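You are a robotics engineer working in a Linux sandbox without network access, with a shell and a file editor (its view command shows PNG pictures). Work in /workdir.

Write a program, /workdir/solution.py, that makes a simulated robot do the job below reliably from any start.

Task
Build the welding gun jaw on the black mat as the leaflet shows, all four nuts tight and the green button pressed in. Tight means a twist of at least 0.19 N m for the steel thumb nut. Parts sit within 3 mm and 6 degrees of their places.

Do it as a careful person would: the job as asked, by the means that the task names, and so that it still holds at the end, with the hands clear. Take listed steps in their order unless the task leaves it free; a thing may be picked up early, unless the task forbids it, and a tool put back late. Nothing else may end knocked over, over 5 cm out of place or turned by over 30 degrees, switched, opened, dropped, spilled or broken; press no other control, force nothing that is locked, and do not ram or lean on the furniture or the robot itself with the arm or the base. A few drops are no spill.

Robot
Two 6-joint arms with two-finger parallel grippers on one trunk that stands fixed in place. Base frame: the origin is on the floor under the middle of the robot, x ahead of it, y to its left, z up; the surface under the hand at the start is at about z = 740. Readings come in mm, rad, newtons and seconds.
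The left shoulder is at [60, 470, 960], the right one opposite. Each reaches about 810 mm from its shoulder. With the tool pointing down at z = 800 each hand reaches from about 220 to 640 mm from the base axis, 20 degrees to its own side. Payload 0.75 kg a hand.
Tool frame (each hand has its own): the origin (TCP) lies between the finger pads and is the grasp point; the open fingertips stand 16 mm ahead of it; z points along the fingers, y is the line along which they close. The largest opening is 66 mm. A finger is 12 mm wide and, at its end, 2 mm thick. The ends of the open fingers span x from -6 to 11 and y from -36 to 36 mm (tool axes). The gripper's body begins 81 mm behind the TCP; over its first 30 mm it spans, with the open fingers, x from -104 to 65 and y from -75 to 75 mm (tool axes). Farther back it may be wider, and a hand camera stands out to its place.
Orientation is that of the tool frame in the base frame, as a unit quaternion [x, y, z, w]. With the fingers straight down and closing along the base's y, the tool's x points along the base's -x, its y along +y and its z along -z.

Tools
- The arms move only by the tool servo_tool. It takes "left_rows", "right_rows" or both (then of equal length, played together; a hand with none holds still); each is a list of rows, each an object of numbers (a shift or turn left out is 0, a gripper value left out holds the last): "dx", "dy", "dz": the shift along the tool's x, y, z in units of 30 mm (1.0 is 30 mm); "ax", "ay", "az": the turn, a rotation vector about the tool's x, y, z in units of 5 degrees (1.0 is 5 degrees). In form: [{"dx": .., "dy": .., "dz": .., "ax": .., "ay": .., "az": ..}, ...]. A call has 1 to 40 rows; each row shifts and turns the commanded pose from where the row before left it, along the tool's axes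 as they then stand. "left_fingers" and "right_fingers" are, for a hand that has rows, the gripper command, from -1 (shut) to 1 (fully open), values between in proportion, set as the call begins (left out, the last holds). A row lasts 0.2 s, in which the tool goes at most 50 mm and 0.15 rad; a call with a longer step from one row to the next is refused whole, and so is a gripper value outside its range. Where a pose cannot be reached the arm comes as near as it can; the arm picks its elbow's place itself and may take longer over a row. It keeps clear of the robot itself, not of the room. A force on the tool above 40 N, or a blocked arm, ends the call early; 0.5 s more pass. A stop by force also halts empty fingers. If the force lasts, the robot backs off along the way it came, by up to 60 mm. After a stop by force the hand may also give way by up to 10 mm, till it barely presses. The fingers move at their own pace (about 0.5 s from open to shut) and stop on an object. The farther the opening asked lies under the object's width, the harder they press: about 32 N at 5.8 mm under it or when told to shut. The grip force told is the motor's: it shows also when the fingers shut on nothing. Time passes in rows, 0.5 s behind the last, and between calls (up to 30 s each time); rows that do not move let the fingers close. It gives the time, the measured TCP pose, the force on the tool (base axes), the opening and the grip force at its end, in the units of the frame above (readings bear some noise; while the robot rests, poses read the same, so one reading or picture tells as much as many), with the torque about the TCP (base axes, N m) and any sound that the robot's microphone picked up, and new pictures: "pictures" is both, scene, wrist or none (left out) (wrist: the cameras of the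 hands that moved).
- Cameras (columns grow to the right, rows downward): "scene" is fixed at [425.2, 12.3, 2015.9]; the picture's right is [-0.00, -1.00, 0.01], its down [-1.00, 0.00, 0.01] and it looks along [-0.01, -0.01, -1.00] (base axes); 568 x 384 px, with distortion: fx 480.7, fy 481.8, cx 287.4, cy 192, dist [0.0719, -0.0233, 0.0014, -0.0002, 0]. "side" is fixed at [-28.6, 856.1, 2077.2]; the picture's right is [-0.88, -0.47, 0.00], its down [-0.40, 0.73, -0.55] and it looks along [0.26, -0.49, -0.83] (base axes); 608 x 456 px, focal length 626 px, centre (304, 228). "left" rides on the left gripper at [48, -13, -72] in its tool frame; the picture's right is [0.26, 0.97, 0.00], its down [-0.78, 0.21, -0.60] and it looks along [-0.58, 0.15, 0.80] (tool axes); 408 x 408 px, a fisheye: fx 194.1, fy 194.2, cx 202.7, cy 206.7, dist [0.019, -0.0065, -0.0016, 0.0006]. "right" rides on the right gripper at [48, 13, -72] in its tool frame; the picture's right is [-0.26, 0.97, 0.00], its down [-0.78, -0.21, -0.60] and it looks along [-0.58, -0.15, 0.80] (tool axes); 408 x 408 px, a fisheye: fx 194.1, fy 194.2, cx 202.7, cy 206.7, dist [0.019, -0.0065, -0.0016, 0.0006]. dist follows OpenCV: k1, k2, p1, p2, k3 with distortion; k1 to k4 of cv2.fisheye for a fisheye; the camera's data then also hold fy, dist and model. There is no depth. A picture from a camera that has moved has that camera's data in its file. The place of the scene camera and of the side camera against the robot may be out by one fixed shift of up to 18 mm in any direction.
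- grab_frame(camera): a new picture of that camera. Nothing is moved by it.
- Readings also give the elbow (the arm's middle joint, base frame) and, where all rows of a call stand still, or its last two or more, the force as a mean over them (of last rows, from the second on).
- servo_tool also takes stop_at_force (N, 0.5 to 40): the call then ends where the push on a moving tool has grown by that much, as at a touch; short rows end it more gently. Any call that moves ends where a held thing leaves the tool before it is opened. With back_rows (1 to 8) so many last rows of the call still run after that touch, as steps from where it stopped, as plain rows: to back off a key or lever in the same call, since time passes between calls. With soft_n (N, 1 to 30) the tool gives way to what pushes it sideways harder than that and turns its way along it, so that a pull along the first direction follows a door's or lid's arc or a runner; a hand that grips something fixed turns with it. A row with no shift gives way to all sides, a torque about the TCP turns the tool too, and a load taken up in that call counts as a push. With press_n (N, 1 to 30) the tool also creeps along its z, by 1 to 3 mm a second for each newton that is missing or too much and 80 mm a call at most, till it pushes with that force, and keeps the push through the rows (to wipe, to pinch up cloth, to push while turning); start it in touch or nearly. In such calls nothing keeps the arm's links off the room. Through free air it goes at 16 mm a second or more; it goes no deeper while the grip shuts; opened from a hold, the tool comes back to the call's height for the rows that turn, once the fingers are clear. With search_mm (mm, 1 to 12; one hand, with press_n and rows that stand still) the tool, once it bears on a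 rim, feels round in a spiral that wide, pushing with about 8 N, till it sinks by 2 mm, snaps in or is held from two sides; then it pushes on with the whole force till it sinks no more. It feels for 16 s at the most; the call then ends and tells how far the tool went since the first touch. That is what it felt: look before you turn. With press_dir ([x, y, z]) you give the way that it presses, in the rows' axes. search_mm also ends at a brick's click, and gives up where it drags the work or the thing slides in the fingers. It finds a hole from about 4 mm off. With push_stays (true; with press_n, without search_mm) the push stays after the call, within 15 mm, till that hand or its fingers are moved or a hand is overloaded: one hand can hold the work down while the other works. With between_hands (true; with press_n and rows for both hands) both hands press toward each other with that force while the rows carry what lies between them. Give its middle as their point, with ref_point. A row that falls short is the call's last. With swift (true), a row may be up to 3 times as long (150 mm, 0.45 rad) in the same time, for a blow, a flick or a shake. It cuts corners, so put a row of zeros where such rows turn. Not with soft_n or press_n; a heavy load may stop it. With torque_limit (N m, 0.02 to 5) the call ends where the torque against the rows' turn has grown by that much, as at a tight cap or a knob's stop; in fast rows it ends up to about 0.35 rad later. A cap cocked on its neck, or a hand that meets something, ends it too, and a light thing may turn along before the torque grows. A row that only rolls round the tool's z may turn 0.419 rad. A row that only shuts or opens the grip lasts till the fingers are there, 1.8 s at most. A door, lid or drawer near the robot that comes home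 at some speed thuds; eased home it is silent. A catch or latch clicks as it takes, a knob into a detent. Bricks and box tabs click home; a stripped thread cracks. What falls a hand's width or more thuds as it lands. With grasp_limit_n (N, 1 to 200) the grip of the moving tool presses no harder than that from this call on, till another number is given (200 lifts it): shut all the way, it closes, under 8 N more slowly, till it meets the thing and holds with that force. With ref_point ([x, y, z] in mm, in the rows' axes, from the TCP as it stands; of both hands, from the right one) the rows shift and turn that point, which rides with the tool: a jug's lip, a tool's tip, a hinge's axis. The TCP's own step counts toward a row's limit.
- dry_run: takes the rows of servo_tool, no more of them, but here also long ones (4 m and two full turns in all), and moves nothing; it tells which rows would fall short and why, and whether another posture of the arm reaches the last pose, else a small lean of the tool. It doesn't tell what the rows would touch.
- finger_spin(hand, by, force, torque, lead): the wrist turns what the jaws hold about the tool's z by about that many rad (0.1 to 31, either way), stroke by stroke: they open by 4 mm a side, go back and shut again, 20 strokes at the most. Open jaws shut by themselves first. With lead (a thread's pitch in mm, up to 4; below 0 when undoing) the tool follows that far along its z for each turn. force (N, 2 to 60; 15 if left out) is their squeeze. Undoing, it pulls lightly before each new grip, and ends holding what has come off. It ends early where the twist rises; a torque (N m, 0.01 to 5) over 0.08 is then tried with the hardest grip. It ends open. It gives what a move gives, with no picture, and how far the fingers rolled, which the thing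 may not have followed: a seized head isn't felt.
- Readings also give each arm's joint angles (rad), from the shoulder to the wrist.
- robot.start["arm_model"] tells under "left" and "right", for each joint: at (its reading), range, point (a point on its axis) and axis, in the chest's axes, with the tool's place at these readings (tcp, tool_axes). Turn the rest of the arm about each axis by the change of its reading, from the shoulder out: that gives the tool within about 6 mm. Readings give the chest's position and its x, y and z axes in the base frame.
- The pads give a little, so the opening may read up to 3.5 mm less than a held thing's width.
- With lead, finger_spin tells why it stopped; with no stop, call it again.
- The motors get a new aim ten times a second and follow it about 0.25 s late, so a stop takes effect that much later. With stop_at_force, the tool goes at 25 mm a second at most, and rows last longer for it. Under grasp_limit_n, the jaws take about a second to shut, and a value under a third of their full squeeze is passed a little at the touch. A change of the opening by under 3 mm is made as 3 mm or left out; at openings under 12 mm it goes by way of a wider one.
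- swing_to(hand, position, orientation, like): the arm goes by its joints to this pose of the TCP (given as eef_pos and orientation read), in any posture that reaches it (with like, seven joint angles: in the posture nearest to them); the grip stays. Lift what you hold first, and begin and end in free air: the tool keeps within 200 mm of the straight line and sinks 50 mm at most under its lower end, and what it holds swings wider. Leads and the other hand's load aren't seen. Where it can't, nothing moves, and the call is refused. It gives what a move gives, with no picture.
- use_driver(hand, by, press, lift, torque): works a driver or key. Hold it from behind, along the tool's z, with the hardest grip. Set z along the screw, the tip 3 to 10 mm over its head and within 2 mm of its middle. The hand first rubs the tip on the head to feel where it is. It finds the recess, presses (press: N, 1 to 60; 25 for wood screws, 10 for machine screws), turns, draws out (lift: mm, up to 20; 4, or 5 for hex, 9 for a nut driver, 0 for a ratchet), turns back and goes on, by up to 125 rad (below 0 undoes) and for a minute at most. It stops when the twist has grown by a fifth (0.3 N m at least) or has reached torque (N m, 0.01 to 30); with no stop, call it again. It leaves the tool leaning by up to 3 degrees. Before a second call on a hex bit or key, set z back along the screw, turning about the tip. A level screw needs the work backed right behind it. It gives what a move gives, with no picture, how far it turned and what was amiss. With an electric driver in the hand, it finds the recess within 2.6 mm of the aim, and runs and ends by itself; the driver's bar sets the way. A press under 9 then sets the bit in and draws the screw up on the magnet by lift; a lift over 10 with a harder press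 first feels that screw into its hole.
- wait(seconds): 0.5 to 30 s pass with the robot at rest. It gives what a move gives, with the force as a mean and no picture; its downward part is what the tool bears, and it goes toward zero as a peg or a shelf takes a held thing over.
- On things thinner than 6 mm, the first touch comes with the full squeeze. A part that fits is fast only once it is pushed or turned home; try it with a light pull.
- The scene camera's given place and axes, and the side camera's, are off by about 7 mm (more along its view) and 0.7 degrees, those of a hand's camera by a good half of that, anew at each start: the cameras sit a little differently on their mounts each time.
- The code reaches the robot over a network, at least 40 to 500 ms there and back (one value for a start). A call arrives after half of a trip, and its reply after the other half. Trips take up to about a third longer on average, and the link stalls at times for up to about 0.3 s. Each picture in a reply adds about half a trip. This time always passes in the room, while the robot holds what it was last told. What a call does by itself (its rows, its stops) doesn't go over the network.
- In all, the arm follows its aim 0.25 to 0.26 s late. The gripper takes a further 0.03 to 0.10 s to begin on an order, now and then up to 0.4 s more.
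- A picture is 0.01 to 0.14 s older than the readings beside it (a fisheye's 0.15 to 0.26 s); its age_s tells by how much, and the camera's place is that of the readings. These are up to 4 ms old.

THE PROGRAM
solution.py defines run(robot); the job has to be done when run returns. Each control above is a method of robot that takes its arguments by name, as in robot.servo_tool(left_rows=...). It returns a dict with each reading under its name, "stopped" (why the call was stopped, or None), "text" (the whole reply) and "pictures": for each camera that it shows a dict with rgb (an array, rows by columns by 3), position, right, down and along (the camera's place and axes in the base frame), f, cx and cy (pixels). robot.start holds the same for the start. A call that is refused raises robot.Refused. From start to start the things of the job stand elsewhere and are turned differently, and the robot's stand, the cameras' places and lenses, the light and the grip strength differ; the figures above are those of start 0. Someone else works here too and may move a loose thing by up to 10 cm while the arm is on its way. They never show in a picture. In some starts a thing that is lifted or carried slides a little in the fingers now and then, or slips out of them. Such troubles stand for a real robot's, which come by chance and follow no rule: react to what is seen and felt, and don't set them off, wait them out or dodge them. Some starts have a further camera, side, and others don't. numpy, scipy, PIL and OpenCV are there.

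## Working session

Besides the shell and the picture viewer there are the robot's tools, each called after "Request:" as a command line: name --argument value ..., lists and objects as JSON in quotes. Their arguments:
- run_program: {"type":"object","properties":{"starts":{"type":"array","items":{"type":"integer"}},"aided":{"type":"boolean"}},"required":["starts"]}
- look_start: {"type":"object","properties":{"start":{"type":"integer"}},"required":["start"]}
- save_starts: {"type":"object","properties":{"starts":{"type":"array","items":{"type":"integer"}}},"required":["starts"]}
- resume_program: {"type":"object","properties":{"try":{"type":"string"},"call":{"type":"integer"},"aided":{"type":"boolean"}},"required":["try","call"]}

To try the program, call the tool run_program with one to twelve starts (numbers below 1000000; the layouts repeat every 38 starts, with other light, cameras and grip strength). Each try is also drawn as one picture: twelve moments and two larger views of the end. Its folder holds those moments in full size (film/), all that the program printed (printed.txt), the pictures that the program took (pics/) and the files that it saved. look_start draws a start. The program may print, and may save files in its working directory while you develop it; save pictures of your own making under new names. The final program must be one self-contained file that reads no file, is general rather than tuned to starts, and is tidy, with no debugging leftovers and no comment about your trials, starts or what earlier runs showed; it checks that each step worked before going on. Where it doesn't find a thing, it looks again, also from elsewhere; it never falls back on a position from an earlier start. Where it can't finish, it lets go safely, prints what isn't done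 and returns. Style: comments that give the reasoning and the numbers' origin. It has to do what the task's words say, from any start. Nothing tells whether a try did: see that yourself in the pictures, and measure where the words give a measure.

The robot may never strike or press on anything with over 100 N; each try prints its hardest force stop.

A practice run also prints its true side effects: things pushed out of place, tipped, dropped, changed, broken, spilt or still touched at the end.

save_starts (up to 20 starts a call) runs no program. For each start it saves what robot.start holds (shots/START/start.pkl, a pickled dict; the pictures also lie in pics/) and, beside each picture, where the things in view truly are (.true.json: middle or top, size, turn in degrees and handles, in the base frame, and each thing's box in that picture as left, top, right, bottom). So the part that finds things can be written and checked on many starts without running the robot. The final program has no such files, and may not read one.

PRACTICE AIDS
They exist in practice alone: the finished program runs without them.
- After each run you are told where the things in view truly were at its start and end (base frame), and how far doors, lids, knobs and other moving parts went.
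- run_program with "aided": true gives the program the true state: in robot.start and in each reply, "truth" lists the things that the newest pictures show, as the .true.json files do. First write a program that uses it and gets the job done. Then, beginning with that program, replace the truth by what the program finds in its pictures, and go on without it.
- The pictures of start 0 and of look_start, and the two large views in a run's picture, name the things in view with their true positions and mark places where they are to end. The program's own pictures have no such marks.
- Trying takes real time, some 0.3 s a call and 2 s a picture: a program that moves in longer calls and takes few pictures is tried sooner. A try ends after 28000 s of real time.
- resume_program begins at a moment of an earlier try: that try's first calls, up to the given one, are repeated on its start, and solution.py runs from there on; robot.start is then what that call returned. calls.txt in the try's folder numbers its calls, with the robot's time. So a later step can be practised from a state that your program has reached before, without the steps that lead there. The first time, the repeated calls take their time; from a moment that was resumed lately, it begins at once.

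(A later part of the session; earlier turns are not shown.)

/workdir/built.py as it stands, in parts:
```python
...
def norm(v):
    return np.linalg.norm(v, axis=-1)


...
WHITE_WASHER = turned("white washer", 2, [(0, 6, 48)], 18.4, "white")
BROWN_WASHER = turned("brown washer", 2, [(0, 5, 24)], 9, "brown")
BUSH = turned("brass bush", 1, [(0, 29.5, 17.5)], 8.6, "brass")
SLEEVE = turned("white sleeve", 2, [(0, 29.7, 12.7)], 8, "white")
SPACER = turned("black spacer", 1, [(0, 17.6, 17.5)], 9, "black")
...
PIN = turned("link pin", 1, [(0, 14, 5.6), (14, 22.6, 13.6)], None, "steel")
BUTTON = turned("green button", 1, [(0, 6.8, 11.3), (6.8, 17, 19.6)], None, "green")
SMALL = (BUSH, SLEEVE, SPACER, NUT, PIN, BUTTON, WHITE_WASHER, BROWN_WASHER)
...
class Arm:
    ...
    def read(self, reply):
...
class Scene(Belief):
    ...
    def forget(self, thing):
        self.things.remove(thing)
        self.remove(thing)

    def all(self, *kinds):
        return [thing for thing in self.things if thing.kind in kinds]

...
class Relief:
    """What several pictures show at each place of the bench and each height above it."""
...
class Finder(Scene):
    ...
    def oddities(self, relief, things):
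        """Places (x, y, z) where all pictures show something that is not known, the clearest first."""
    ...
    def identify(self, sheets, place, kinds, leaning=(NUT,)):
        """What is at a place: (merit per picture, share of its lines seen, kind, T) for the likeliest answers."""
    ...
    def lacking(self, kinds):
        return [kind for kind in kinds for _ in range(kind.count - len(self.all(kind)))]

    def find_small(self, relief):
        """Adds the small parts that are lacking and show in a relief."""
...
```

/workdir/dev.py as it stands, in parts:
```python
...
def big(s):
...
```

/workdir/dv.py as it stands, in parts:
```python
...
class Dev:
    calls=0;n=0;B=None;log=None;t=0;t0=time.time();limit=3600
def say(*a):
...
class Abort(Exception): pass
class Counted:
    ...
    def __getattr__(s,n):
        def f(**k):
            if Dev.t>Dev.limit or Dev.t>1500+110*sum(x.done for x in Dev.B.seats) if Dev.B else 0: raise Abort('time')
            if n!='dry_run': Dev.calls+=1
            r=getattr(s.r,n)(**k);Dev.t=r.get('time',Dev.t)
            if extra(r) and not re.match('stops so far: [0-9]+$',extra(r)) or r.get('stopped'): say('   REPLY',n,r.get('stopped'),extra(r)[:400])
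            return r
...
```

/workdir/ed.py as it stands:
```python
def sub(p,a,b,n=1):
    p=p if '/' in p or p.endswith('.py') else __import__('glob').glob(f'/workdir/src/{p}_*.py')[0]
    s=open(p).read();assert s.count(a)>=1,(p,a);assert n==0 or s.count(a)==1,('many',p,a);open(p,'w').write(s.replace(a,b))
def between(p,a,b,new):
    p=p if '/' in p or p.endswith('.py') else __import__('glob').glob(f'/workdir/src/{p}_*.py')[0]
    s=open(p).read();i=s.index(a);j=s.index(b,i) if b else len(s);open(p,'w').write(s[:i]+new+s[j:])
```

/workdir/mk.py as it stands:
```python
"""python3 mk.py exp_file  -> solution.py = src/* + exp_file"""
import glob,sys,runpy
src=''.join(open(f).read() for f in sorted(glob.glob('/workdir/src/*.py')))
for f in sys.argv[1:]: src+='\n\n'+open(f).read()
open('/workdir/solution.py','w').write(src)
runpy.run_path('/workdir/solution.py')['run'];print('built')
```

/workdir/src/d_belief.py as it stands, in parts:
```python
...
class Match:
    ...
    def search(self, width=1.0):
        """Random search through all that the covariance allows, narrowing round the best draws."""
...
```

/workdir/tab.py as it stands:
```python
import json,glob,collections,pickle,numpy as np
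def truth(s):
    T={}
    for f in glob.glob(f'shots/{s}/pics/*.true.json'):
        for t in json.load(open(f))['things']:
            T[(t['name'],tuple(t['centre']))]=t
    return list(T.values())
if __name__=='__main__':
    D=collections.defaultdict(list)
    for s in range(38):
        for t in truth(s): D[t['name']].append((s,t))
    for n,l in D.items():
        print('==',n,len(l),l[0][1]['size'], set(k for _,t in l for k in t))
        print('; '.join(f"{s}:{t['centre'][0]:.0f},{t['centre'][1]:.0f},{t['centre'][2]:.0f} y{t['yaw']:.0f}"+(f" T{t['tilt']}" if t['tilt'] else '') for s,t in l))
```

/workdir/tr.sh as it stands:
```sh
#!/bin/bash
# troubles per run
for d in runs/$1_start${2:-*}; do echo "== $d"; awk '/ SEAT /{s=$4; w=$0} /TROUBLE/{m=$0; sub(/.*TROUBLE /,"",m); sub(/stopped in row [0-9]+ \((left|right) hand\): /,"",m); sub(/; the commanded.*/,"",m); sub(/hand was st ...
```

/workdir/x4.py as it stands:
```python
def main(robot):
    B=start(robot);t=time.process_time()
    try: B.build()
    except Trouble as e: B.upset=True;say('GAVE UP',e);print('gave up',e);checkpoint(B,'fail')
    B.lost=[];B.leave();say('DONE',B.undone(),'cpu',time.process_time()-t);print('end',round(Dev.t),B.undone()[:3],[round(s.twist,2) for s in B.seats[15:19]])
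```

```bash
cd /workdir; cat > t65.py <<'E'
# find_small on the survey, old oddities/identify against new
from dev import *
import tab,copy,re
old=''.join(open(f).read() for f in sorted(glob.glob('/workdir/src_bak7/g_*.py')))
import built;ns=dict(vars(built));exec(old,ns);OF=ns['Finder']
NAME={WHITE_WASHER:'white thrust washer',BROWN_WASHER:'brown insulating washer',BUSH:'brass pivot bush',SLEEVE:'white insulating sleeve',SPACER:'black spacer',PIN:'steel link pin',BUTTON:'green trigger button'}
for s in map(int,sys.argv[1:]):
    S,arms,d=big(s);T=tab.truth(s);R=Relief(S.views);line=f'{s}'
    for ver in ('old','new'):
        if ver=='old': S.oddities=lambda *a:OF.oddities(S,*a);S.identify=lambda *a:OF.identify(S,*a)
        else: del S.oddities,S.identify
        S.unknown=[];t=time.process_time();S.find_small(R)
        wrong=[t.kind.name.split()[1]+'?'*t.doubtful for t in S.all(*NAME) if all(norm(x['centre']-t.middle)>12 for x in T if x['name']==NAME[t.kind]) and any(x['name']==NAME[t.kind] for x in T)]
        line+=f" | {ver} lack {[k.name.split()[1] for k in S.lacking(SMALL)]} wrong {wrong} doubt {sum(t.doubtful for t in S.things)} unk {len(S.unknown)} {time.process_time()-t:.0f}s"
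        for t in S.all(*SMALL): S.forget(t)
    print(line,flush=True)
E
python3 -c "import dev"; (timeout 560 python3 t65.py 0 2 5 7 12 14 16 29 > a.txt 2>&1 &) ; timeout 560 python3 t65.py 20 23 30 31 33 13 25 32 > b.txt 2>&1; sleep 5; cat a.txt b.txt | cut -c1-200
```

```text
Traceback (most recent call last):
  File "/workdir/t65.py", line 13, in <module>
    wrong=[t.kind.name.split()[1]+'?'*t.doubtful for t in S.all(*NAME) if all(norm(x['centre']-t.middle)>12 for x in T if x['name']==NAME[t.kind]) and any(x['name']==NAME[t.kind] for x in T)]
                                  ~~~^~~~~~~~~~~
TypeError: can't multiply sequence by non-int of type 'numpy.bool'
20 | old lack [] wrong [] doubt 1 unk 23 24s | new lack [] wrong [] doubt 1 unk 23 24s
23 | old lack [] wrong [] doubt 2 unk 23 21s | new lack [] wrong [] doubt 2 unk 23 21s
30 | old lack [] wrong [] doubt 1 unk 25 21s | new lack [] wrong [] doubt 1 unk 25 22s
31 | old lack [] wrong [] doubt 4 unk 28 23s | new lack [] wrong [] doubt 4 unk 28 23s
Traceback (most recent call last):
  File "/workdir/t65.py", line 13, in <module>
    wrong=[t.kind.name.split()[1]+'?'*t.doubtful for t in S.all(*NAME) if all(norm(x['centre']-t.middle)>12 for x in T if x['name']==NAME[t.kind]) and any(x['name']==NAME[t.kind] for x in T)]
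                                  ~~~^~~~~~~~~~~
TypeError: can't multiply sequence by non-int of type 'numpy.bool'
```

```bash
cd /workdir; sed -i "s/'?'\*t.doubtful/'?'*int(t.doubtful)/" t65.py; cat > t66.py <<'E'
import glob,re,numpy as np
for b in ('036','037','040','041','042'):
    X=[];Yv=[]
    for f in sorted(glob.glob(f'runs/{b}_start*/log.txt')):
        n=0;prev=None
        for l in open(f):
            m=re.search(r'\]    o(\d+) ',l)
            if m: n=int(m[1])
            m=re.search(r'\[(\d+) (\d+)s\] SEAT.*wall (\d+) cpu (\d+)',l)
            if m:
                cur=np.array([int(m[1]),int(m[2]),n,int(m[4]),int(m[3])],float)
                if prev is not None: X.append(cur-prev)
                prev=cur
    if len(X)>8:
        X=np.array(X);c=np.linalg.lstsq(X[:,:4],X[:,4],rcond=None)[0];print(b,len(glob.glob(f'runs/{b}_start*')),'calls,robot,pics,cpu',c.round(2),X.sum(0))
E
python3 t66.py; for s in 30 23 0; do grep SEAT runs/042_start$s/log.txt | awk '{printf "%s:%s ",$4,$2}' | tr -d ']'; echo; done
```

```text
042 12 calls,robot,pics,cpu [ 5.64  0.21 -2.47 -0.72] [ 6165. 19458.  3396.   977. 31764.]
0:368s 1:425s 2:471s 3:513s 4:597s 5:639s 6:728s 7:880s 8:928s 9:985s 10:1030s 11:1076s 11:1179s 12:1180s 13:1225s 14:1263s 15:1318s 15:1365s 16:1570s 16:1611s 17:1811s 17:1853s 18:2084s 18:2127s 19:2473s 19:2503s 
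0:137s 1:176s 2:209s 3:253s 4:290s 5:379s 6:436s 7:565s 8:652s 9:698s 10:785s 11:821s 11:861s 12:862s 13:911s 14:950s 15:983s 15:1010s 16:1210s 16:1250s 17:1462s 17:1493s 18:1715s 18:1791s 19:2071s 19:2101s 
0:453s 1:584s 2:640s 3:689s 4:738s 5:882s 6:925s 7:1025s 8:1118s 9:1168s 10:1214s 11:1286s 11:1388s 12:1389s 13:1451s 14:1496s 15:1554s 15:1656s 16:1942s 16:2021s 17:2239s 17:2326s 18:2550s 18:2601s 19:3269s 19:3357s 
```

```bash
cd /workdir; python3 - <<'E'
from ed import *
sub('dv.py',"if Dev.t>Dev.limit or Dev.t>1500+110*sum(x.done for x in Dev.B.seats) if Dev.B else 0: raise Abort('time')","if Dev.t>Dev.limit or Dev.t>1100+110*sum(x.done for x in Dev.B.seats)+150*sum(x.done for x in Dev.B.seats[15:]) or Dev.B.seats[Dev.upto].done if Dev.B else 0: raise Abort('time')")
sub('dv.py',"limit=3600","limit=3800;upto=-1")
sub('dv.py',"or Dev.B.seats[Dev.upto].done if","or Dev.upto>0 and Dev.B.seats[Dev.upto].done if")
E
echo 'Dev.upto=14' > half.py; python3 mk.py dv.py x4.py half.py; (for i in $(seq 1 12); do sleep 60; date; top -b -n1 | head -14; free -m | head -2; done > top.txt 2>&1 &)
```

```text
built
```

Request:
run_program --starts '[5,14,29,33]' --aided true

```text
start 5: the program ran to its end; ended at 1257 s after 386 calls; force stops 0; side effects: none; picture: runs/043_start5/film.png
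truly, at the start (base frame, mm): brown insulating strip middle [223.0, -327.0, 744.0], turned 16.0 degrees; white insulating sleeve middle [267.0, 387.0, 756.0], turned 122.0 degrees; white thrust washer middle [559.0, 393.0, 769.0], turned -92.0 degrees; brown insulating washer middle [554.0, 243.0, 768.0], turned -92.0 degrees; brown insulating strip middle [322.0, -475.0, 743.0], turned -81.0 degrees; white insulating sleeve middle [624.0, 387.0, 755.0], turned -79.0 degrees; white thrust washer middle [556.0, 318.0, 769.0], turned -92.0 degrees; brown insulating washer middle [499.0, 245.0, 768.0], turned -92.0 degrees; straight copper arm middle [273.0, 36.0, 749.0], turned -90.0 degrees; brass pivot bush middle [516.0, 193.0, 749.0], turned 0.0 degrees; hooked copper arm middle [291.0, 353.0, 749.0], turned -83.0 degrees; small air cylinder middle [314.0, -239.0, 754.0], turned -179.0 degrees; steel link pin middle [453.0, 470.0, 751.0], turned -172.0 degrees; black spacer middle [454.0, 231.0, 767.0], turned 160.0 degrees; blue handle plate middle [496.0, -358.0, 760.0], turned -63.0 degrees; green trigger button middle [559.0, 51.0, 749.0], turned 125.0 degrees
truly, at the end (base frame, mm): brown insulating strip middle [365.0, 92.0, 754.0], turned -106.0 degrees; white thrust washer middle [394.0, 10.0, 778.0], turned -166.0 degrees; brown insulating washer middle [352.0, 47.0, 792.0], turned -136.0 degrees; brown insulating strip middle [365.0, 92.0, 778.0], turned -104.0 degrees; white insulating sleeve middle [377.0, 138.0, 766.0], turned -127.0 degrees; white thrust washer middle [394.0, 10.0, 754.0], turned -135.0 degrees; brown insulating washer middle [377.0, 138.0, 792.0], turned -122.0 degrees; straight copper arm middle [353.0, 13.0, 766.0],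 turned -104.0 degrees; brass pivot bush middle [395.0, 10.0, 766.0], turned -49.0 degrees; hooked copper arm middle [406.0, -32.0, 765.0], turned -104.0 degrees; small air cylinder middle [459.0, 59.0, 765.0], turned -105.0 degrees; steel link pin middle [443.0, -2.0, 769.0], turned -22.0 degrees; black spacer middle [475.0, 118.0, 772.0], turned 104.0 degrees; blue handle plate middle [411.0, 67.0, 801.0], turned -105.0 degrees; green trigger button middle [559.0, 51.0, 749.0], turned 125.0 degrees; steel thumb nut middle [266.0, 265.0, 751.0], turned -3.0 degrees
                                                                                                                                                             ^^^^^^^^^^^^^^^^^^^
<run_path>.Abort: time

start 14: the program ran to its end; ended at 1373 s after 439 calls; force stops 0; side effects: none; picture: runs/043_start14/film.png
truly, at the start (base frame, mm): brown insulating strip middle [326.0, -291.0, 755.0], turned -62.0 degrees; white insulating sleeve middle [267.0, 248.0, 755.0], turned -144.0 degrees; white thrust washer middle [580.0, 437.0, 769.0], turned -90.0 degrees; brown insulating washer middle [580.0, 287.0, 768.0], turned -90.0 degrees; brown insulating strip middle [377.0, -264.0, 755.0], turned -62.0 degrees; white insulating sleeve middle [650.0, 205.0, 755.0], turned 24.0 degrees; white thrust washer middle [580.0, 362.0, 769.0], turned -90.0 degrees; brown insulating washer middle [525.0, 287.0, 768.0], turned -90.0 degrees; straight copper arm middle [343.0, 45.0, 749.0], turned -90.0 degrees; brass pivot bush middle [476.0, 237.0, 756.0], turned 149.0 degrees; hooked copper arm middle [330.0, 357.0, 749.0], turned -90.0 degrees; small air cylinder middle [478.0, -230.0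, 754.0], turned 107.0 degrees; steel link pin middle [557.0, 548.0, 751.0], turned -94.0 degrees; black spacer middle [408.0, 519.0, 749.0], turned 2.0 degrees; blue handle plate middle [740.0, -291.0, 760.0], turned -100.0 degrees; green trigger button middle [296.0, 135.0, 749.0], turned -89.0 degrees
truly, at the end (base frame, mm): brown insulating strip middle [413.0, 165.0, 778.0], turned -89.0 degrees; white thrust washer middle [463.0, 94.0, 778.0], turned -149.0 degrees; brown insulating washer middle [413.0, 119.0, 792.0], turned -120.0 degrees; brown insulating strip middle [413.0, 167.0, 754.0], turned -90.0 degrees; white insulating sleeve middle [413.0, 214.0, 766.0], turned 112.0 degrees; white thrust washer middle [462.0, 94.0, 754.0], turned -120.0 degrees; brown insulating washer middle [412.0, 214.0, 792.0], turned -150.0 degrees; straight copper arm middle [421.0, 86.0, 766.0], turned -90.0 degrees; brass pivot bush middle [463.0, 94.0, 766.0], turned 33.0 degrees; hooked copper arm middle [485.0, 56.0, 766.0], turned -90.0 degrees; small air cylinder middle [513.0, 157.0, 765.0], turned -89.0 degrees; steel link pin middle [513.0, 94.0, 769.0], turned -151.0 degrees; black spacer middle [512.0, 218.0, 772.0], turned -88.0 degrees; blue handle plate middle [465.0, 152.0, 801.0], turned -90.0 degrees; green trigger button middle [296.0, 135.0, 749.0], turned -89.0 degrees; steel thumb nut middle [657.0, 297.0, 748.0], turned 135.0 degrees
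                                                                                                                                                             ^^^^^^^^^^^^^^^^^^^
<run_path>.Abort: time

start 29: the program ran to its end; ended at 1339 s after 385 calls; force stops 0; side effects: none; picture: runs/043_start29/film.png
truly, at the start (base frame, mm): brown insulating strip middle [392.0, -427.0, 755.0], turned -106.0 degrees; white insulating sleeve middle [481.0, 167.0, 773.0], turned 149.0 degrees; white thrust washer middle [630.0, 287.0, 769.0], turned -90.0 degrees; brown insulating washer middle [630.0, 137.0, 768.0], turned -90.0 degrees; brown insulating strip middle [448.0, -444.0, 755.0], turned -106.0 degrees; white insulating sleeve middle [329.0, 4.0, 755.0], turned 42.0 degrees; white thrust washer middle [630.0, 212.0, 769.0], turned -90.0 degrees; brown insulating washer middle [575.0, 137.0, 768.0], turned -90.0 degrees; straight copper arm middle [411.0, -148.0, 749.0], turned -76.0 degrees; brass pivot bush middle [682.0, 344.0, 755.0], turned -85.0 degrees; hooked copper arm middle [355.0, 288.0, 749.0], turned -83.0 degrees; small air cylinder middle [517.0, -437.0, 754.0], turned -86.0 degrees; steel link pin middle [437.0, 64.0, 751.0], turned 33.0 degrees; black spacer middle [686.0, 107.0, 749.0], turned -93.0 degrees; blue handle plate middle [672.0, -474.0, 760.0], turned 82.0 degrees; green trigger button middle [678.0, -100.0, 749.0], turned 174.0 degrees
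truly, at the end (base frame, mm): brown insulating strip middle [392.0, -427.0, 755.0], turned -106.0 degrees; white insulating sleeve middle [505.0, 20.0, 766.0], turned 132.0 degrees; white thrust washer middle [630.0, 287.0, 769.0], turned -90.0 degrees; brown insulating washer middle [630.0, 137.0, 768.0], turned -90.0 degrees; brown insulating strip middle [448.0, -444.0, 755.0], turned -106.0 degrees; white insulating sleeve middle [505.0, -75.0, 766.0], turned -4.0 degrees; white thrust washer middle [365.0, 60.0, 743.0], turned -61.0 degrees; brown insulating washer middle [575.0, 137.0, 768.0], turned -90.0 degrees; straight copper arm middle [411.0, -148.0, 749.0], turned -76.0 degrees; brass pivot bush middle [555.0, -100.0, 766.0], turned -100.0 degrees; hooked copper arm middle [355.0, 288.0, 749.0], turned -83.0 degrees; small air cylinder middle [517.0, -437.0, 754.0], turned -86.0 degrees; steel link pin middle [437.0, 64.0, 751.0], turned 33.0 degrees; black spacer middle [686.0, 107.0, 749.0], turned -93.0 degrees; blue handle plate middle [672.0, -474.0, 760.0], turned 82.0 degrees; green trigger button middle [678.0, -100.0, 749.0], turned 174.0 degrees
gave up the step came to no end
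end 1339 ['white washer (step 4)', 'brown strip (step 5)', 'straight arm (step 6)'] [0, 0, 0, 0]

start 33: the program ran to its end; ended at 1356 s after 419 calls; force stops 0; side effects: none; picture: runs/043_start33/film.png
truly, at the start (base frame, mm): brown insulating strip middle [252.0, -284.0, 755.0], turned -87.0 degrees; white insulating sleeve middle [252.0, 286.0, 763.0], turned 107.0 degrees; white thrust washer middle [563.0, 328.0, 769.0], turned -94.0 degrees; brown insulating washer middle [554.0, 178.0, 768.0], turned -94.0 degrees; brown insulating strip middle [309.0, -281.0, 755.0], turned -87.0 degrees; white insulating sleeve middle [389.0, 425.0, 755.0], turned -16.0 degrees; white thrust washer middle [558.0, 253.0, 769.0], turned -94.0 degrees; brown insulating washer middle [499.0, 182.0, 768.0], turned -94.0 degrees; straight copper arm middle [260.0, -50.0, 749.0], turned -95.0 degrees; brass pivot bush middle [277.0, 388.0, 755.0], turned 55.0 degrees; hooked copper arm middle [266.0, 244.0, 749.0], turned -95.0 degrees; small air cylinder middle [372.0, -338.0, 754.0], turned -91.0 degrees; steel link pin middle [625.0, 72.0, 751.0], turned 160.0 degrees; black spacer middle [426.0, 436.0, 749.0], turned -29.0 degrees; blue handle plate middle [525.0, -449.0, 760.0], turned -141.0 degrees; green trigger button middle [356.0, 400.0, 749.0], turned 2.0 degrees
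truly, at the end (base frame, mm): brown insulating strip middle [361.0, 42.0, 778.0], turned 91.0 degrees; white insulating sleeve middle [360.0, 89.0, 766.0], turned 159.0 degrees; white thrust washer middle [412.0, -31.0, 778.0], turned -123.0 degrees; brown insulating washer middle [362.0, -6.0, 792.0], turned -137.0 degrees; brown insulating strip middle [360.0, 42.0, 754.0], turned 91.0 degrees; white insulating sleeve middle [362.0, -6.0, 766.0], turned 113.0 degrees; white thrust washer middle [412.0, -30.0, 754.0], turned -152.0 degrees; brown insulating washer middle [360.0, 88.0, 792.0], turned -138.0 degrees; straight copper arm middle [370.0, -39.0, 766.0], turned -89.0 degrees; hooked copper arm middle [441.0, -63.0, 765.0], turned -78.0 degrees; small air cylinder middle [465.0, 34.0, 765.0], turned -85.0 degrees; steel link pin middle [471.0, -30.0, 774.0], turned 72.0 degrees; black spacer middle [460.0, 95.0, 772.0], turned -98.0 degrees; blue handle plate middle [413.0, 28.0, 801.0], turned -89.0 degrees; green trigger button middle [356.0, 400.0, 749.0], turned 2.0 degrees; steel thumb nut middle [296.0, 310.0, 752.0], turned -3.0 degrees
                                                                                                                                                             ^^^^^^^^^^^^^^^^^^^
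<run_path>.Abort: time
```

```bash
cd /workdir; sed -n '33,48p' top.txt | cut -c1-100; ./tr.sh 043; for s in 5 14 29 33; do grep SEAT runs/043_start$s/log.txt | tail -1; done; sed -n '/SEAT 3/,$p' runs/043_start29/log.txt | grep -v '\]    o' | cut -c1-170 | head -40
```

```text
               total        used        free      shared  buff/cache   available
Mem:            3984        1222        2529          13         493        2761
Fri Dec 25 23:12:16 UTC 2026
top - 23:12:16 up 12:25,  0 users,  load average: 4.93, 2.10, 0.98
Tasks: 95 total, 4 running, 91 sleep, 0 d-sleep, 0 stopped, 0 zombie
%Cpu(s):100.0 us,  0.0 sy,  0.0 ni,  0.0 id,  0.0 wa,  0.0 hi,  0.0 si,  0.0 st 
MiB Mem :   3984.7 total,   2560.0 free,   1182.9 used,    503.1 buff/cache     
MiB Swap:      0.0 total,      0.0 free,      0.0 used.   2801.8 avail Mem 

  PID USER      PR  NI    VIRT    RES    SHR S  %CPU  %MEM     TIME+ COMMAND
12177 agent     20   0  619364 240564  53316 R  95.3   5.9   0:39.19 python3.13
12173 agent     20   0  619028 240064  53156 R  52.4   5.9   0:40.78 python3.13
12181 agent     20   0  618308 239288  53000 R  47.7   5.9   0:40.34 python3.13
    1 root      10 -10   71972  18904  10072 S   0.0   0.5   3:13.79 process_a+
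    2 root      20   0       0      0      0 S   0.0   0.0   0:00.01 kthreadd
    3 root      20   0       0      0      0 S   0.0   0.0   0:00.00 pool_work+
== runs/043_start14
[74] s0 the brass bush has moved | [83] s0 the brass bush has moved | [92] s0 the brass bush has moved | [101] s0 the brass bush has moved | [110] s0 the brass bush has moved | [195] s4 the right the held thing left the tool | 
== runs/043_start29
[375] s3 the step came to no end | 
== runs/043_start33
[155] s6 the hand does not get at the hooked arm | [166] s6 the hand does not get at the hooked arm | [177] s6 the hand does not get at the hooked arm | [188] s6 the hand does not get at the hooked arm | [199] s6 the hand does not get at the hooked arm | [344] s11 the link pin does not go on | 
== runs/043_start5
[251] s8 the right the held thing left the tool | 
[386 1256s] SEAT 15 thumb nut wall 1053 cpu 125
[439 1373s] SEAT 15 thumb nut wall 1105 cpu 149
[104 361s] SEAT 3 white washer wall 308 cpu 60
[419 1356s] SEAT 15 thumb nut wall 1250 cpu 118
[104 361s] SEAT 3 white washer wall 308 cpu 60
[108 376s]   confirm white washer True [635. 213. 768.] [('washer', 206, 0.89, 0), ('washer', 146, 0.46, 34), ('washer', 41, 0.27, 63)] cpu1.1
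[108 376s]   plan NONE cpu0.1
[108 376s]   plan left g0 cost 3.64 tilt 15 q6 8 open 64 rise 0.0  -> spot [360.  40. 740.] tilt 15 q6 7 open 64 rise 0.0  cpu1.1
[111 385s]   hold w46.8 mid [ 3.   -0.01 16.81]
[112 388s]   plan left g4 cost 1.15  -> GOAL [360.  40. 740.] tilt 16 q6 7 open 64 rise 0.2  cpu0.0
[118 404s]   confirm white washer True [359.  41. 742.] [('washer', 338, 0.95, 1)] cpu0.4
[118 404s]   plan NONE cpu0.8
[118 404s]   plan left g0 cost 3.44 tilt 0 q6 5 open 64 rise 0.0  -> spot [370.  60. 740.] tilt 0 q6 7 open 64 rise 0.0  cpu2.4
[122 415s]   hold w46.8 mid [ 3.47 -0.   17.05]
[123 417s]   plan left g4 cost 1.08  -> GOAL [370.  60. 740.] tilt 1 q6 -52 open 64 rise 0.0  cpu0.0
[129 434s]   confirm white washer True [371.  59. 742.] [('washer', 331, 0.92, 0)] cpu0.4
[129 434s]   plan NONE cpu0.7
[129 434s]   plan left g0 cost 3.47 tilt 1 q6 -52 open 64 rise 0.0  -> spot [370.  60. 740.] tilt 0 q6 -53 open 64 rise 0.0  cpu2.2
[133 446s]   hold w46.8 mid [ 3.74  0.01 17.64]
[134 448s]   plan left g4 cost 1.09  -> GOAL [370.  60. 740.] tilt 1 q6 66 open 64 rise 0.0  cpu0.0
[140 469s]   confirm white washer True [368.  63. 742.] [('washer', 347, 0.92, 0)] cpu0.3
[140 469s]   plan NONE cpu0.7
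[140 469s]   plan left g0 cost 3.48 tilt 0 q6 67 open 64 rise 0.0  -> spot [370.  60. 740.] tilt 0 q6 67 open 64 rise 0.0  cpu2.1
[143 480s]   hold w46.8 mid [ 4.68  0.01 16.27]
[144 482s]   plan left g4 cost 1.10  -> GOAL [370.  60. 740.] tilt 1 q6 -112 open 64 rise 0.0  cpu0.0
[151 507s]   confirm white washer True [371.  58. 742.] [('washer', 329, 0.94, 0)] cpu0.4
[151 507s]   plan NONE cpu0.7
[151 507s]   plan left g0 cost 3.51 tilt 0 q6 -112 open 64 rise 0.0  -> spot [370.  60. 740.] tilt 0 q6 -113 open 64 rise 0.0  cpu2.1
[155 521s]   hold w46.8 mid [ 3.81 -0.01 15.8 ]
[156 523s]   plan left g4 cost 1.11  -> GOAL [370.  60. 740.] tilt 0 q6 127 open 64 rise 0.0  cpu0.0
[163 552s]   confirm white washer True [371.  59. 742.] [('washer', 336, 0.92, 0)] cpu0.3
[163 552s]   plan NONE cpu0.7
[163 552s]   plan left g0 cost 3.52 tilt 0 q6 127 open 64 rise 0.0  -> spot [370.  60. 740.] tilt 0 q6 127 open 64 rise 0.0  cpu2.1
[166 565s]   hold w46.8 mid [ 3.69  0.   17.11]
[167 567s]   plan left g4 cost 1.18  -> GOAL [370.  60. 740.] tilt 0 q6 -158 open 64 rise 0.0  cpu0.0
[175 600s]   confirm white washer True [371.  60. 742.] [('washer', 339, 0.94, 0)] cpu0.4
[175 600s]   plan NONE cpu0.7
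[175 600s]   plan left g0 cost 3.67 tilt 0 q6 -157 open 64 rise 0.0  -> spot [370.  60. 740.] tilt 0 q6 -158 open 64 rise 0.0  cpu2.3
[179 615s]   hold w46.8 mid [ 2.62  0.   17.42]
[180 617s]   plan left g4 cost 1.36  -> GOAL [370.  60. 740.] tilt 0 q6 157 open 64 rise 0.0  cpu0.0
[188 652s]   confirm white washer True [370.  61. 742.] [('washer', 338, 0.92, 1)] cpu0.4
[188 652s]   plan NONE cpu0.7
[188 652s]   plan left g0 cost 4.05 tilt 1 q6 38 open 64 rise 0.0  -> spot [360.  40. 740.] tilt 0 q6 155 open 64 rise 0.0  cpu2.7
[191 663s]   hold w46.8 mid [ 3.79 -0.01 16.71]
```

```bash
cd /workdir; sed -n '/SEAT 0/,/SEAT 1 /p' runs/043_start14/log.txt | cut -c1-200 | awk 'NR<=12 || /confirm|plan/' | head -36; echo; sed -n '/SEAT 6/,/SEAT 7 /p' runs/043_start33/log.txt | cut -c1-170 | awk 'NR<=14 || /confirm|plan|TROU/' | head -40
```

```text
[69 274s] SEAT 0 brass bush wall 247 cpu 57
[72 290s]    o38 l 0.90 s1.0 n5 F[-3.78  1.66  0.96] w65.9 z808 cpu0.1
[73 293s]    o39 l 0.78 s0.8 n5 F[ 0.73 -0.27 -2.8 ] w65.9 z814 cpu0.1
[73 293s]   confirm brass bush True [480. 241. 747.] [('bush', 66, 0.61, 79)] cpu0.4
[73 293s]   plan NONE cpu1.2
[73 293s]   plan left g0 cost 3.90 tilt 5 q6 71 open 34 rise 0.0  -> spot [480. 580. 749.] tilt 8 q6 72 open 34 rise 0.0  cpu4.1
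[74 304s]    o40 l 0.89 s1.1 n4 F[-1.38  0.62  1.34] w34.0 z792 cpu0.1
[74 304s]    track brass bush 0.00
[74 304s]   TROUBLE the brass bush has moved
[78 309s]    o41 l 0.91 s0.8 n5 F[-0.21  0.01 -2.88] w42.1 z831 cpu0.1
[79 312s]    o42 l 0.85 s1.0 n6 F[-5.7   3.86 -0.08] w65.9 z874 cpu0.0
[80 316s]    o43 l 0.82 s0.9 n4 F[-2.38  2.68  0.52] w65.9 z873 cpu0.1
[82 324s]   confirm brass bush True [480. 242. 747.] [('bush', 66, 0.65, 79)] cpu0.3
[82 324s]   plan NONE cpu0.9
[82 324s]   plan left g0 cost 3.91 tilt 5 q6 -110 open 34 rise 0.0  -> spot [480. 580. 749.] tilt 8 q6 53 open 34 rise 0.0  cpu3.5
[91 354s]   confirm brass bush True [480. 242. 748.] [('bush', 65, 0.58, 85)] cpu0.4
[91 354s]   plan NONE cpu1.1
[91 354s]   plan left g0 cost 4.26 tilt 15 q6 98 open 34 rise 0.0  -> spot [480. 580. 749.] tilt 23 q6 100 open 34 rise 0.0  cpu4.6
[100 386s]   confirm brass bush True [480. 243. 749.] [('bush', 66, 0.61, 78), ('bush', 25, 0.33, 1)] cpu0.4
[100 386s]   plan left g0 cost 3.81 tilt 27 q6 -82 open 34 rise 0.0  -> GOAL [505.  55. 751.] tilt 52 q6 -122 open 34 rise 0.0  cpu1.1
[100 386s]   plan left g0 cost 3.47 tilt 27 q6 -82 open 34 rise 0.0  -> spot [470. 590. 740.] tilt 52 q6 146 open 34 rise 0.0  cpu3.7
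[109 420s]   confirm brass bush True [481. 242. 747.] [('bush', 63, 0.55, 81)] cpu0.4
[109 420s]   plan NONE cpu1.0
[109 420s]   plan left g0 cost 4.36 tilt 25 q6 -125 open 34 rise 0.0  -> spot [480. 580. 749.] tilt 15 q6 86 open 34 rise 0.0  cpu4.6
[118 450s]   confirm brass bush True [480. 243. 748.] [('bush', 63, 0.63, 80)] cpu0.4
[118 450s]   plan left g0 cost 5.38 tilt 36 q6 105 open 24 rise 0.0 ['brown washer'] -> GOAL [505.  55. 751.] tilt 45 q6 -78 open 34 rise 8.5  cpu1.1
[118 450s]   plan left g0 cost 4.37 tilt 28 q6 40 open 34 rise 0.0  -> spot [480. 580. 749.] tilt 15 q6 46 open 34 rise 0.0  cpu4.5
[122 469s]   plan left g4 cost 1.12  -> GOAL [480. 580. 749.] tilt 15 q6 45 open 34 rise 0.0  cpu0.0
[128 486s]   confirm brass bush True [464. 594. 749.] [('bush', 143, 0.96, 90)] cpu0.3
[128 486s]   plan left g0 cost 2.54 tilt 53 q6 149 open 34 rise 0.0  -> GOAL [505.  55. 751.] tilt 38 q6 107 open 34 rise 0.0  cpu0.4
[128 486s]   plan left g0 cost 2.54 tilt 53 q6 149 open 34 rise 0.0  -> GOAL [505.  55. 751.] tilt 38 q6 107 open 34 rise 0.0  cpu3.0
[132 501s]   plan left g4 cost 2.14  -> GOAL [505.  55. 751.] tilt 38 q6 105 open 34 rise 0.0  cpu0.0

[148 512s] SEAT 6 hooked arm wall 452 cpu 84
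[151 526s]    o95 l 0.80 s1.4 n5 F[ 0.8  -0.47  2.52] w65.9 z850 cpu0.1
[152 532s]    o96 l 0.82 s0.9 n5 F[-1.52  2.56  0.49] w65.9 z851 cpu0.0
[152 532s]   plan NONE cpu0.1
[152 532s]   plan left g0 cost 2.49 tilt 8 q6 -145 open 48 rise 0.0  -> spot [280. -33. 740.] tilt 8 q6 28 open 48 rise 0.0  cpu0.1
[153 535s]    o97 l 0.94 s0.6 n1 F[ 0.18 -0.81  2.32] w47.9 z795 cpu0.0
[154 536s]    o98 l 0.71 s2.6 n2 F[ 1.4 -0.8  2.2] w47.9 z770 cpu0.0
[155 538s]   TROUBLE the hand does not get at the hooked arm
[159 543s]    o99 l 0.84 s1.9 n3 F[-0.3   0.67 -3.56] w55.8 z804 cpu0.0
[160 549s]    o100 l 0.91 s0.7 n5 F[-4.15  6.02 -0.66] w65.9 z872 cpu0.0
[161 552s]    o101 l 0.92 s1.2 n4 F[-1.6   1.84 -0.68] w65.9 z872 cpu0.0
[161 552s]   WORK at [366.3  87.2] -89.9 cpu0.3
[162 558s]    o102 l 0.78 s1.3 n5 F[ 3.38 -3.08 -1.74] w65.9 z847 cpu0.0
[163 564s]    o103 l 0.83 s1.5 n5 F[-2.6   3.19  0.08] w65.9 z852 cpu0.0
[163 564s]   plan NONE cpu0.1
[163 564s]   plan left g0 cost 2.49 tilt 0 q6 46 open 48 rise 0.0  -> spot [270.  43. 740.] tilt 0 q6 25 open 48 rise 0.0  cpu0.1
[166 574s]   TROUBLE the hand does not get at the hooked arm
[174 601s]   plan NONE cpu0.1
[174 601s]   plan left g0 cost 3.04 tilt 0 q6 -133 open 48 rise 0.0  -> spot [280. -33. 740.] tilt 0 q6 24 open 48 rise 0.0  cpu0.2
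[177 611s]   TROUBLE the hand does not get at the hooked arm
[185 638s]   plan NONE cpu0.1
[185 638s]   plan left g0 cost 3.09 tilt 0 q6 46 open 48 rise 0.0  -> spot [270.  43. 740.] tilt 0 q6 25 open 48 rise 0.0  cpu0.2
[188 648s]   TROUBLE the hand does not get at the hooked arm
[196 674s]   plan NONE cpu0.1
[196 674s]   plan left g0 cost 3.64 tilt 8 q6 -145 open 48 rise 0.0  -> spot [280. -33. 740.] tilt 8 q6 28 open 48 rise 0.0  cpu0.3
[199 685s]   TROUBLE the hand does not get at the hooked arm
[207 712s]   plan NONE cpu0.1
[207 712s]   plan left g0 cost 3.68 tilt 8 q6 35 open 48 rise 0.0  -> spot [280. -33. 740.] tilt 8 q6 -151 open 48 rise 0.0  cpu0.3
[212 725s]   plan left g4 cost 1.13  -> GOAL [280. -33. 740.] tilt 7 q6 -152 open 49 rise 0.0  cpu0.0
[219 754s]   plan right g0 cost 1.23 tilt 8 q6 -23 open 48 rise 0.0  -> GOAL [416. -32. 757.] tilt 7 q6 134 open 48 rise 0.0  cpu0.0
[226 776s]   plan right g4 cost 1.18  -> GOAL [416. -33. 757.] tilt 7 q6 133 open 49 rise 0.0  cpu0.0
```

```bash
cd /workdir; sed -n '/SEAT 9/,/SEAT 13 /p' runs/043_start33/log.txt | grep -v '\]    o' | cut -c1-150 | grep -v 'track\|confirm\|hold' | awk '/SEAT 10/{s=1} /SEAT 11/{s=0} !s' | head -90
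```

```text
[272 920s] SEAT 9 air cylinder wall 723 cpu 98
[274 930s]   plan right g0 cost 1.98 tilt 22 q6 61 open 41 rise 0.0  -> GOAL [467.  93. 751.] tilt 22 q6 129 open 32 rise 0.0  cpu0.1
[277 943s]   lift strain 6.2 loads 6.2 at [ 378. -344.  762.]
[278 944s]   plan right g4 cost 1.77  -> GOAL [467.  93. 751.] tilt 22 q6 129 open 34 rise 0.0  cpu0.0
[280 954s]      gate 57.0 h 67.7 miss [ 2.5  -2.51 -2.58 -0.7  -0.46]
[281 957s]      gate 57.0 h 59.9 miss [-0.93 -2.64  0.07 -0.06 -0.  ]
[282 959s]      gate 57.0 h 57.8 miss [-0.65  0.17 -0.79  1.57  0.22]
[282 959s]      wobble
[283 964s]      gate 57.0 h 52.7 miss [ 0.01 -0.46 -0.8   1.85  0.2 ]
[284 967s]      gate 57.0 h 35.9 miss [ 0.79 -0.48 -1.34  1.88  0.05]
[285 969s]      gate 57.0 h 19.4 miss [ 0.42 -0.06 -1.21  2.02 -0.13]
[286 971s]      gate 57.0 h 9.6 miss [-0.34  0.76  3.35  0.92  1.52]
[287 973s]      gate 57.0 h 9.5 miss [-0.39  0.38 -0.    0.89 -0.33]
[289 976s]   RESULT [-0.04 -0.1  -0.12] z 8.0 tilt 0.8 base [366.39  87.93] -90.0
[289 976s]     TRUE small air cylinder [58.  95.5 22.2] yaw -90.0 tilt 0 foot/top [ 8.7 36.7]
[309 1033s] SEAT 11 link pin wall 839 cpu 103
[311 1040s]   plan left g0 cost 2.66 tilt 39 q6 -11 open 30 rise 0.0  -> GOAL [466. -32. 757.] tilt 38 q6 71 open 30 rise 0.9  cpu0.1
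[311 1040s]   plan left g0 cost 2.66 tilt 39 q6 -11 open 30 rise 0.0  -> GOAL [466. -32. 757.] tilt 38 q6 71 open 30 rise 0.9  cpu0.5
[316 1051s]   plan left g4 cost 2.20  -> GOAL [466. -32. 757.] tilt 38 q6 56 open 30 rise 3.5  cpu0.0
[318 1056s]      gate 28 h 61.3 miss [ 0.83  0.43  0.18  0.51 -0.1 ]
[319 1058s]      gate 28 h 31.1 miss [-0.49  0.11  0.36  0.3  -0.15]
[320 1061s]      gate 28 h 23.3 miss [ 0.85  0.16 -1.02 -0.29  0.32]
[321 1063s]      gate 20 h 23.9 miss [ 4.73 -3.98  0.61 -1.19 -0.56]
[322 1067s]      gate 20 h 19.1 miss [ 4.8  -4.25  0.46 -1.11 -0.2 ]
[322 1067s]      wobble
[323 1072s]      gate 20 h 19.1 miss [ 4.85 -3.89  0.68 -1.08 -0.2 ]
[324 1074s]      gate 20 h 20.8 miss [ 4.75 -4.18  0.35 -1.13 -0.22]
[325 1079s]      gate 20 h 19.1 miss [ 4.8  -3.43 -0.2  -1.06 -0.15]
[325 1079s]      wobble
[326 1083s]      gate 20 h 19.0 miss [ 5.15 -3.43  0.01 -1.4  -0.13]
[327 1085s]      gate 20 h 21.0 miss [ 4.89 -4.33 -0.05 -0.97 -0.37]
[328 1090s]      gate 20 h 18.9 miss [ 5.15 -1.93 -0.09 -1.42 -0.14]
[328 1090s]      wobble
[329 1094s]      gate 20 h 19.8 miss [ 3.24 -6.48 -2.14 -0.2  -0.38]
[330 1095s]      gate 20 h 20.8 miss [ 3.36 -4.35 -2.22 -0.15 -0.15]
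[331 1098s]      gate 20 h 19.4 miss [ 3.92 -1.01 -2.13 -0.5   0.07]
[331 1098s]      wobble
[332 1102s]      gate 20 h 19.5 miss [ 3.8  -2.73 -2.14 -0.17 -0.18]
[333 1104s]      gate 20 h 21.4 miss [ 4.34  0.05  0.67 -0.05 -0.03]
[334 1109s]      gate 20 h 19.6 miss [ 3.85 -0.25  0.66 -0.08  0.09]
[334 1109s]      wobble
[335 1113s]      gate 20 h 18.9 miss [ 5.15 -0.62  0.28 -0.26 -0.15]
[336 1116s]      gate 20 h 21.7 miss [ 5.86 -2.98 -2.98 -1.56 -0.42]
[337 1120s]      gate 20 h 20.0 miss [ 5.27 -5.   -5.63 -2.68 -0.4 ]
[337 1120s]      wobble
[338 1124s]      gate 20 h 19.4 miss [ 5.5  -3.13 -2.61 -1.8  -0.35]
[339 1126s]      gate 20 h 22.8 miss [ 5.43 -2.3  -1.84 -1.19 -0.42]
[340 1131s]      gate 20 h 19.7 miss [ 5.8  -4.28 -5.22 -2.93 -0.24]
[340 1131s]      wobble
[341 1135s]      gate 20 h 18.9 miss [ 6.27 -2.7  -1.24 -1.57 -0.29]
[342 1138s]      gate 20 h 24.7 miss [ 6.32 -3.56 -1.43 -1.41 -0.34]
[343 1142s]      gate 20 h 19.6 miss [ 5.93 -5.85 -2.36 -2.19 -0.65]
[343 1142s]      wobble
[344 1146s]      gate 20 h 19.5 miss [ 6.22 -4.61 -1.7  -2.29 -0.27]
[344 1146s]   TROUBLE the link pin does not go on
[348 1152s]   plan left g4 cost 1.27  -> GOAL [290. -80. 740.] tilt 37 q6 83 open 30 rise 0.0  cpu0.1
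[354 1169s]   WORK at [365.2  88.6] -89.2 cpu0.3
[356 1175s]   plan right g0 cost 1.30 tilt 6 q6 0 open 30 rise 0.0  -> GOAL [467. -30. 757.] tilt 7 q6 2 open 30 rise 0.3  cpu0.1
[363 1198s]   plan right g4 cost 1.14  -> GOAL [467. -30. 757.] tilt 7 q6 2 open 30 rise 0.3  cpu0.0
[365 1204s]      gate 28 h 53.7 miss [ 0.17  2.84 -2.43  0.74 -0.24]
[366 1207s]      gate 28 h 27.5 miss [ 0.46 -1.51  0.57  0.07 -0.07]
[367 1210s]      gate 28 h 22.1 miss [ 0.06 -0.81  0.54  0.31 -0.13]
[368 1211s]      gate 20 h 21.3 miss [ 8.64  4.08 -0.04 -0.78 -0.65]
[369 1214s]      gate 20 h 18.0 miss [ 8.65  7.42  0.45 -1.06 -0.69]
[369 1214s]      wobble
[370 1218s]      gate 20 h 17.1 miss [ 8.93  8.89  0.47 -1.11 -0.61]
[371 1221s]      gate 20 h 16.3 miss [ 9.09  9.47  0.86 -1.45 -0.97]
[371 1221s]      wobble
[372 1225s]      gate 20 h 16.2 miss [ 9.39 10.78  0.8  -1.89 -0.77]
[373 1228s]      gate 20 h 15.7 miss [ 9.47 10.11  0.66 -1.64 -0.77]
[375 1233s] SEAT 11 link pin wall 1121 cpu 112
[376 1234s]   RESULT [-1.83 -0.73  1.19] z 15.2 tilt 1.5 base [363.98  87.49] -88.3
[376 1234s]     TRUE steel link pin [120.6 103.5  29.2] yaw 73.0 tilt 4 foot/top [17.7 41.7]
[376 1234s] SEAT 12 handle plate wall 1122 cpu 112
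[378 1243s]   plan right g0 cost 2.29 tilt 15 q6 126 open 35 rise 0.0  -> GOAL [364.  88. 781.] tilt 15 q6 136 open 35 rise 0.0  cpu0.0
[381 1253s]   lift strain 9.6 loads 9.5 at [ 528. -449.  771.]
[382 1255s]   plan right g4 cost 2.21  -> GOAL [364.  88. 781.] tilt 15 q6 136 open 37 rise 0.0  cpu0.0
[384 1266s]      gate 62.0 h 74.1 miss [-0.79  0.09  0.21  0.1   0.13]
[385 1267s]      gate 62.0 h 64.6 miss [-0.57 -0.02  0.24  0.13  0.17]
[386 1269s]      gate 62.0 h 56.9 miss [-0.39  0.16  0.18  0.17 -0.03]
[387 1271s]      gate 57.0 h 58.5 miss [-0.49  0.31 -0.15 -0.02 -0.48]
[388 1273s]      gate 57.0 h 51.8 miss [ 1.32 -0.52  0.12  0.    0.01]
[389 1275s]      gate 57.0 h 39.1 miss [-0.15  0.17  0.01 -0.03  0.38]
[391 1280s] SEAT 12 handle plate wall 1177 cpu 113
[392 1281s]   RESULT [-0.27  0.11  0.96] z 38.7 tilt 0.5 base [365.28  88.96] -88.9
[392 1281s]     TRUE blue handle plate [62.  46.4 58.1] yaw -89.0 tilt 0 foot/top [38.7 78.7]
[392 1281s] SEAT 13 brown washer wall 1178 cpu 113
```

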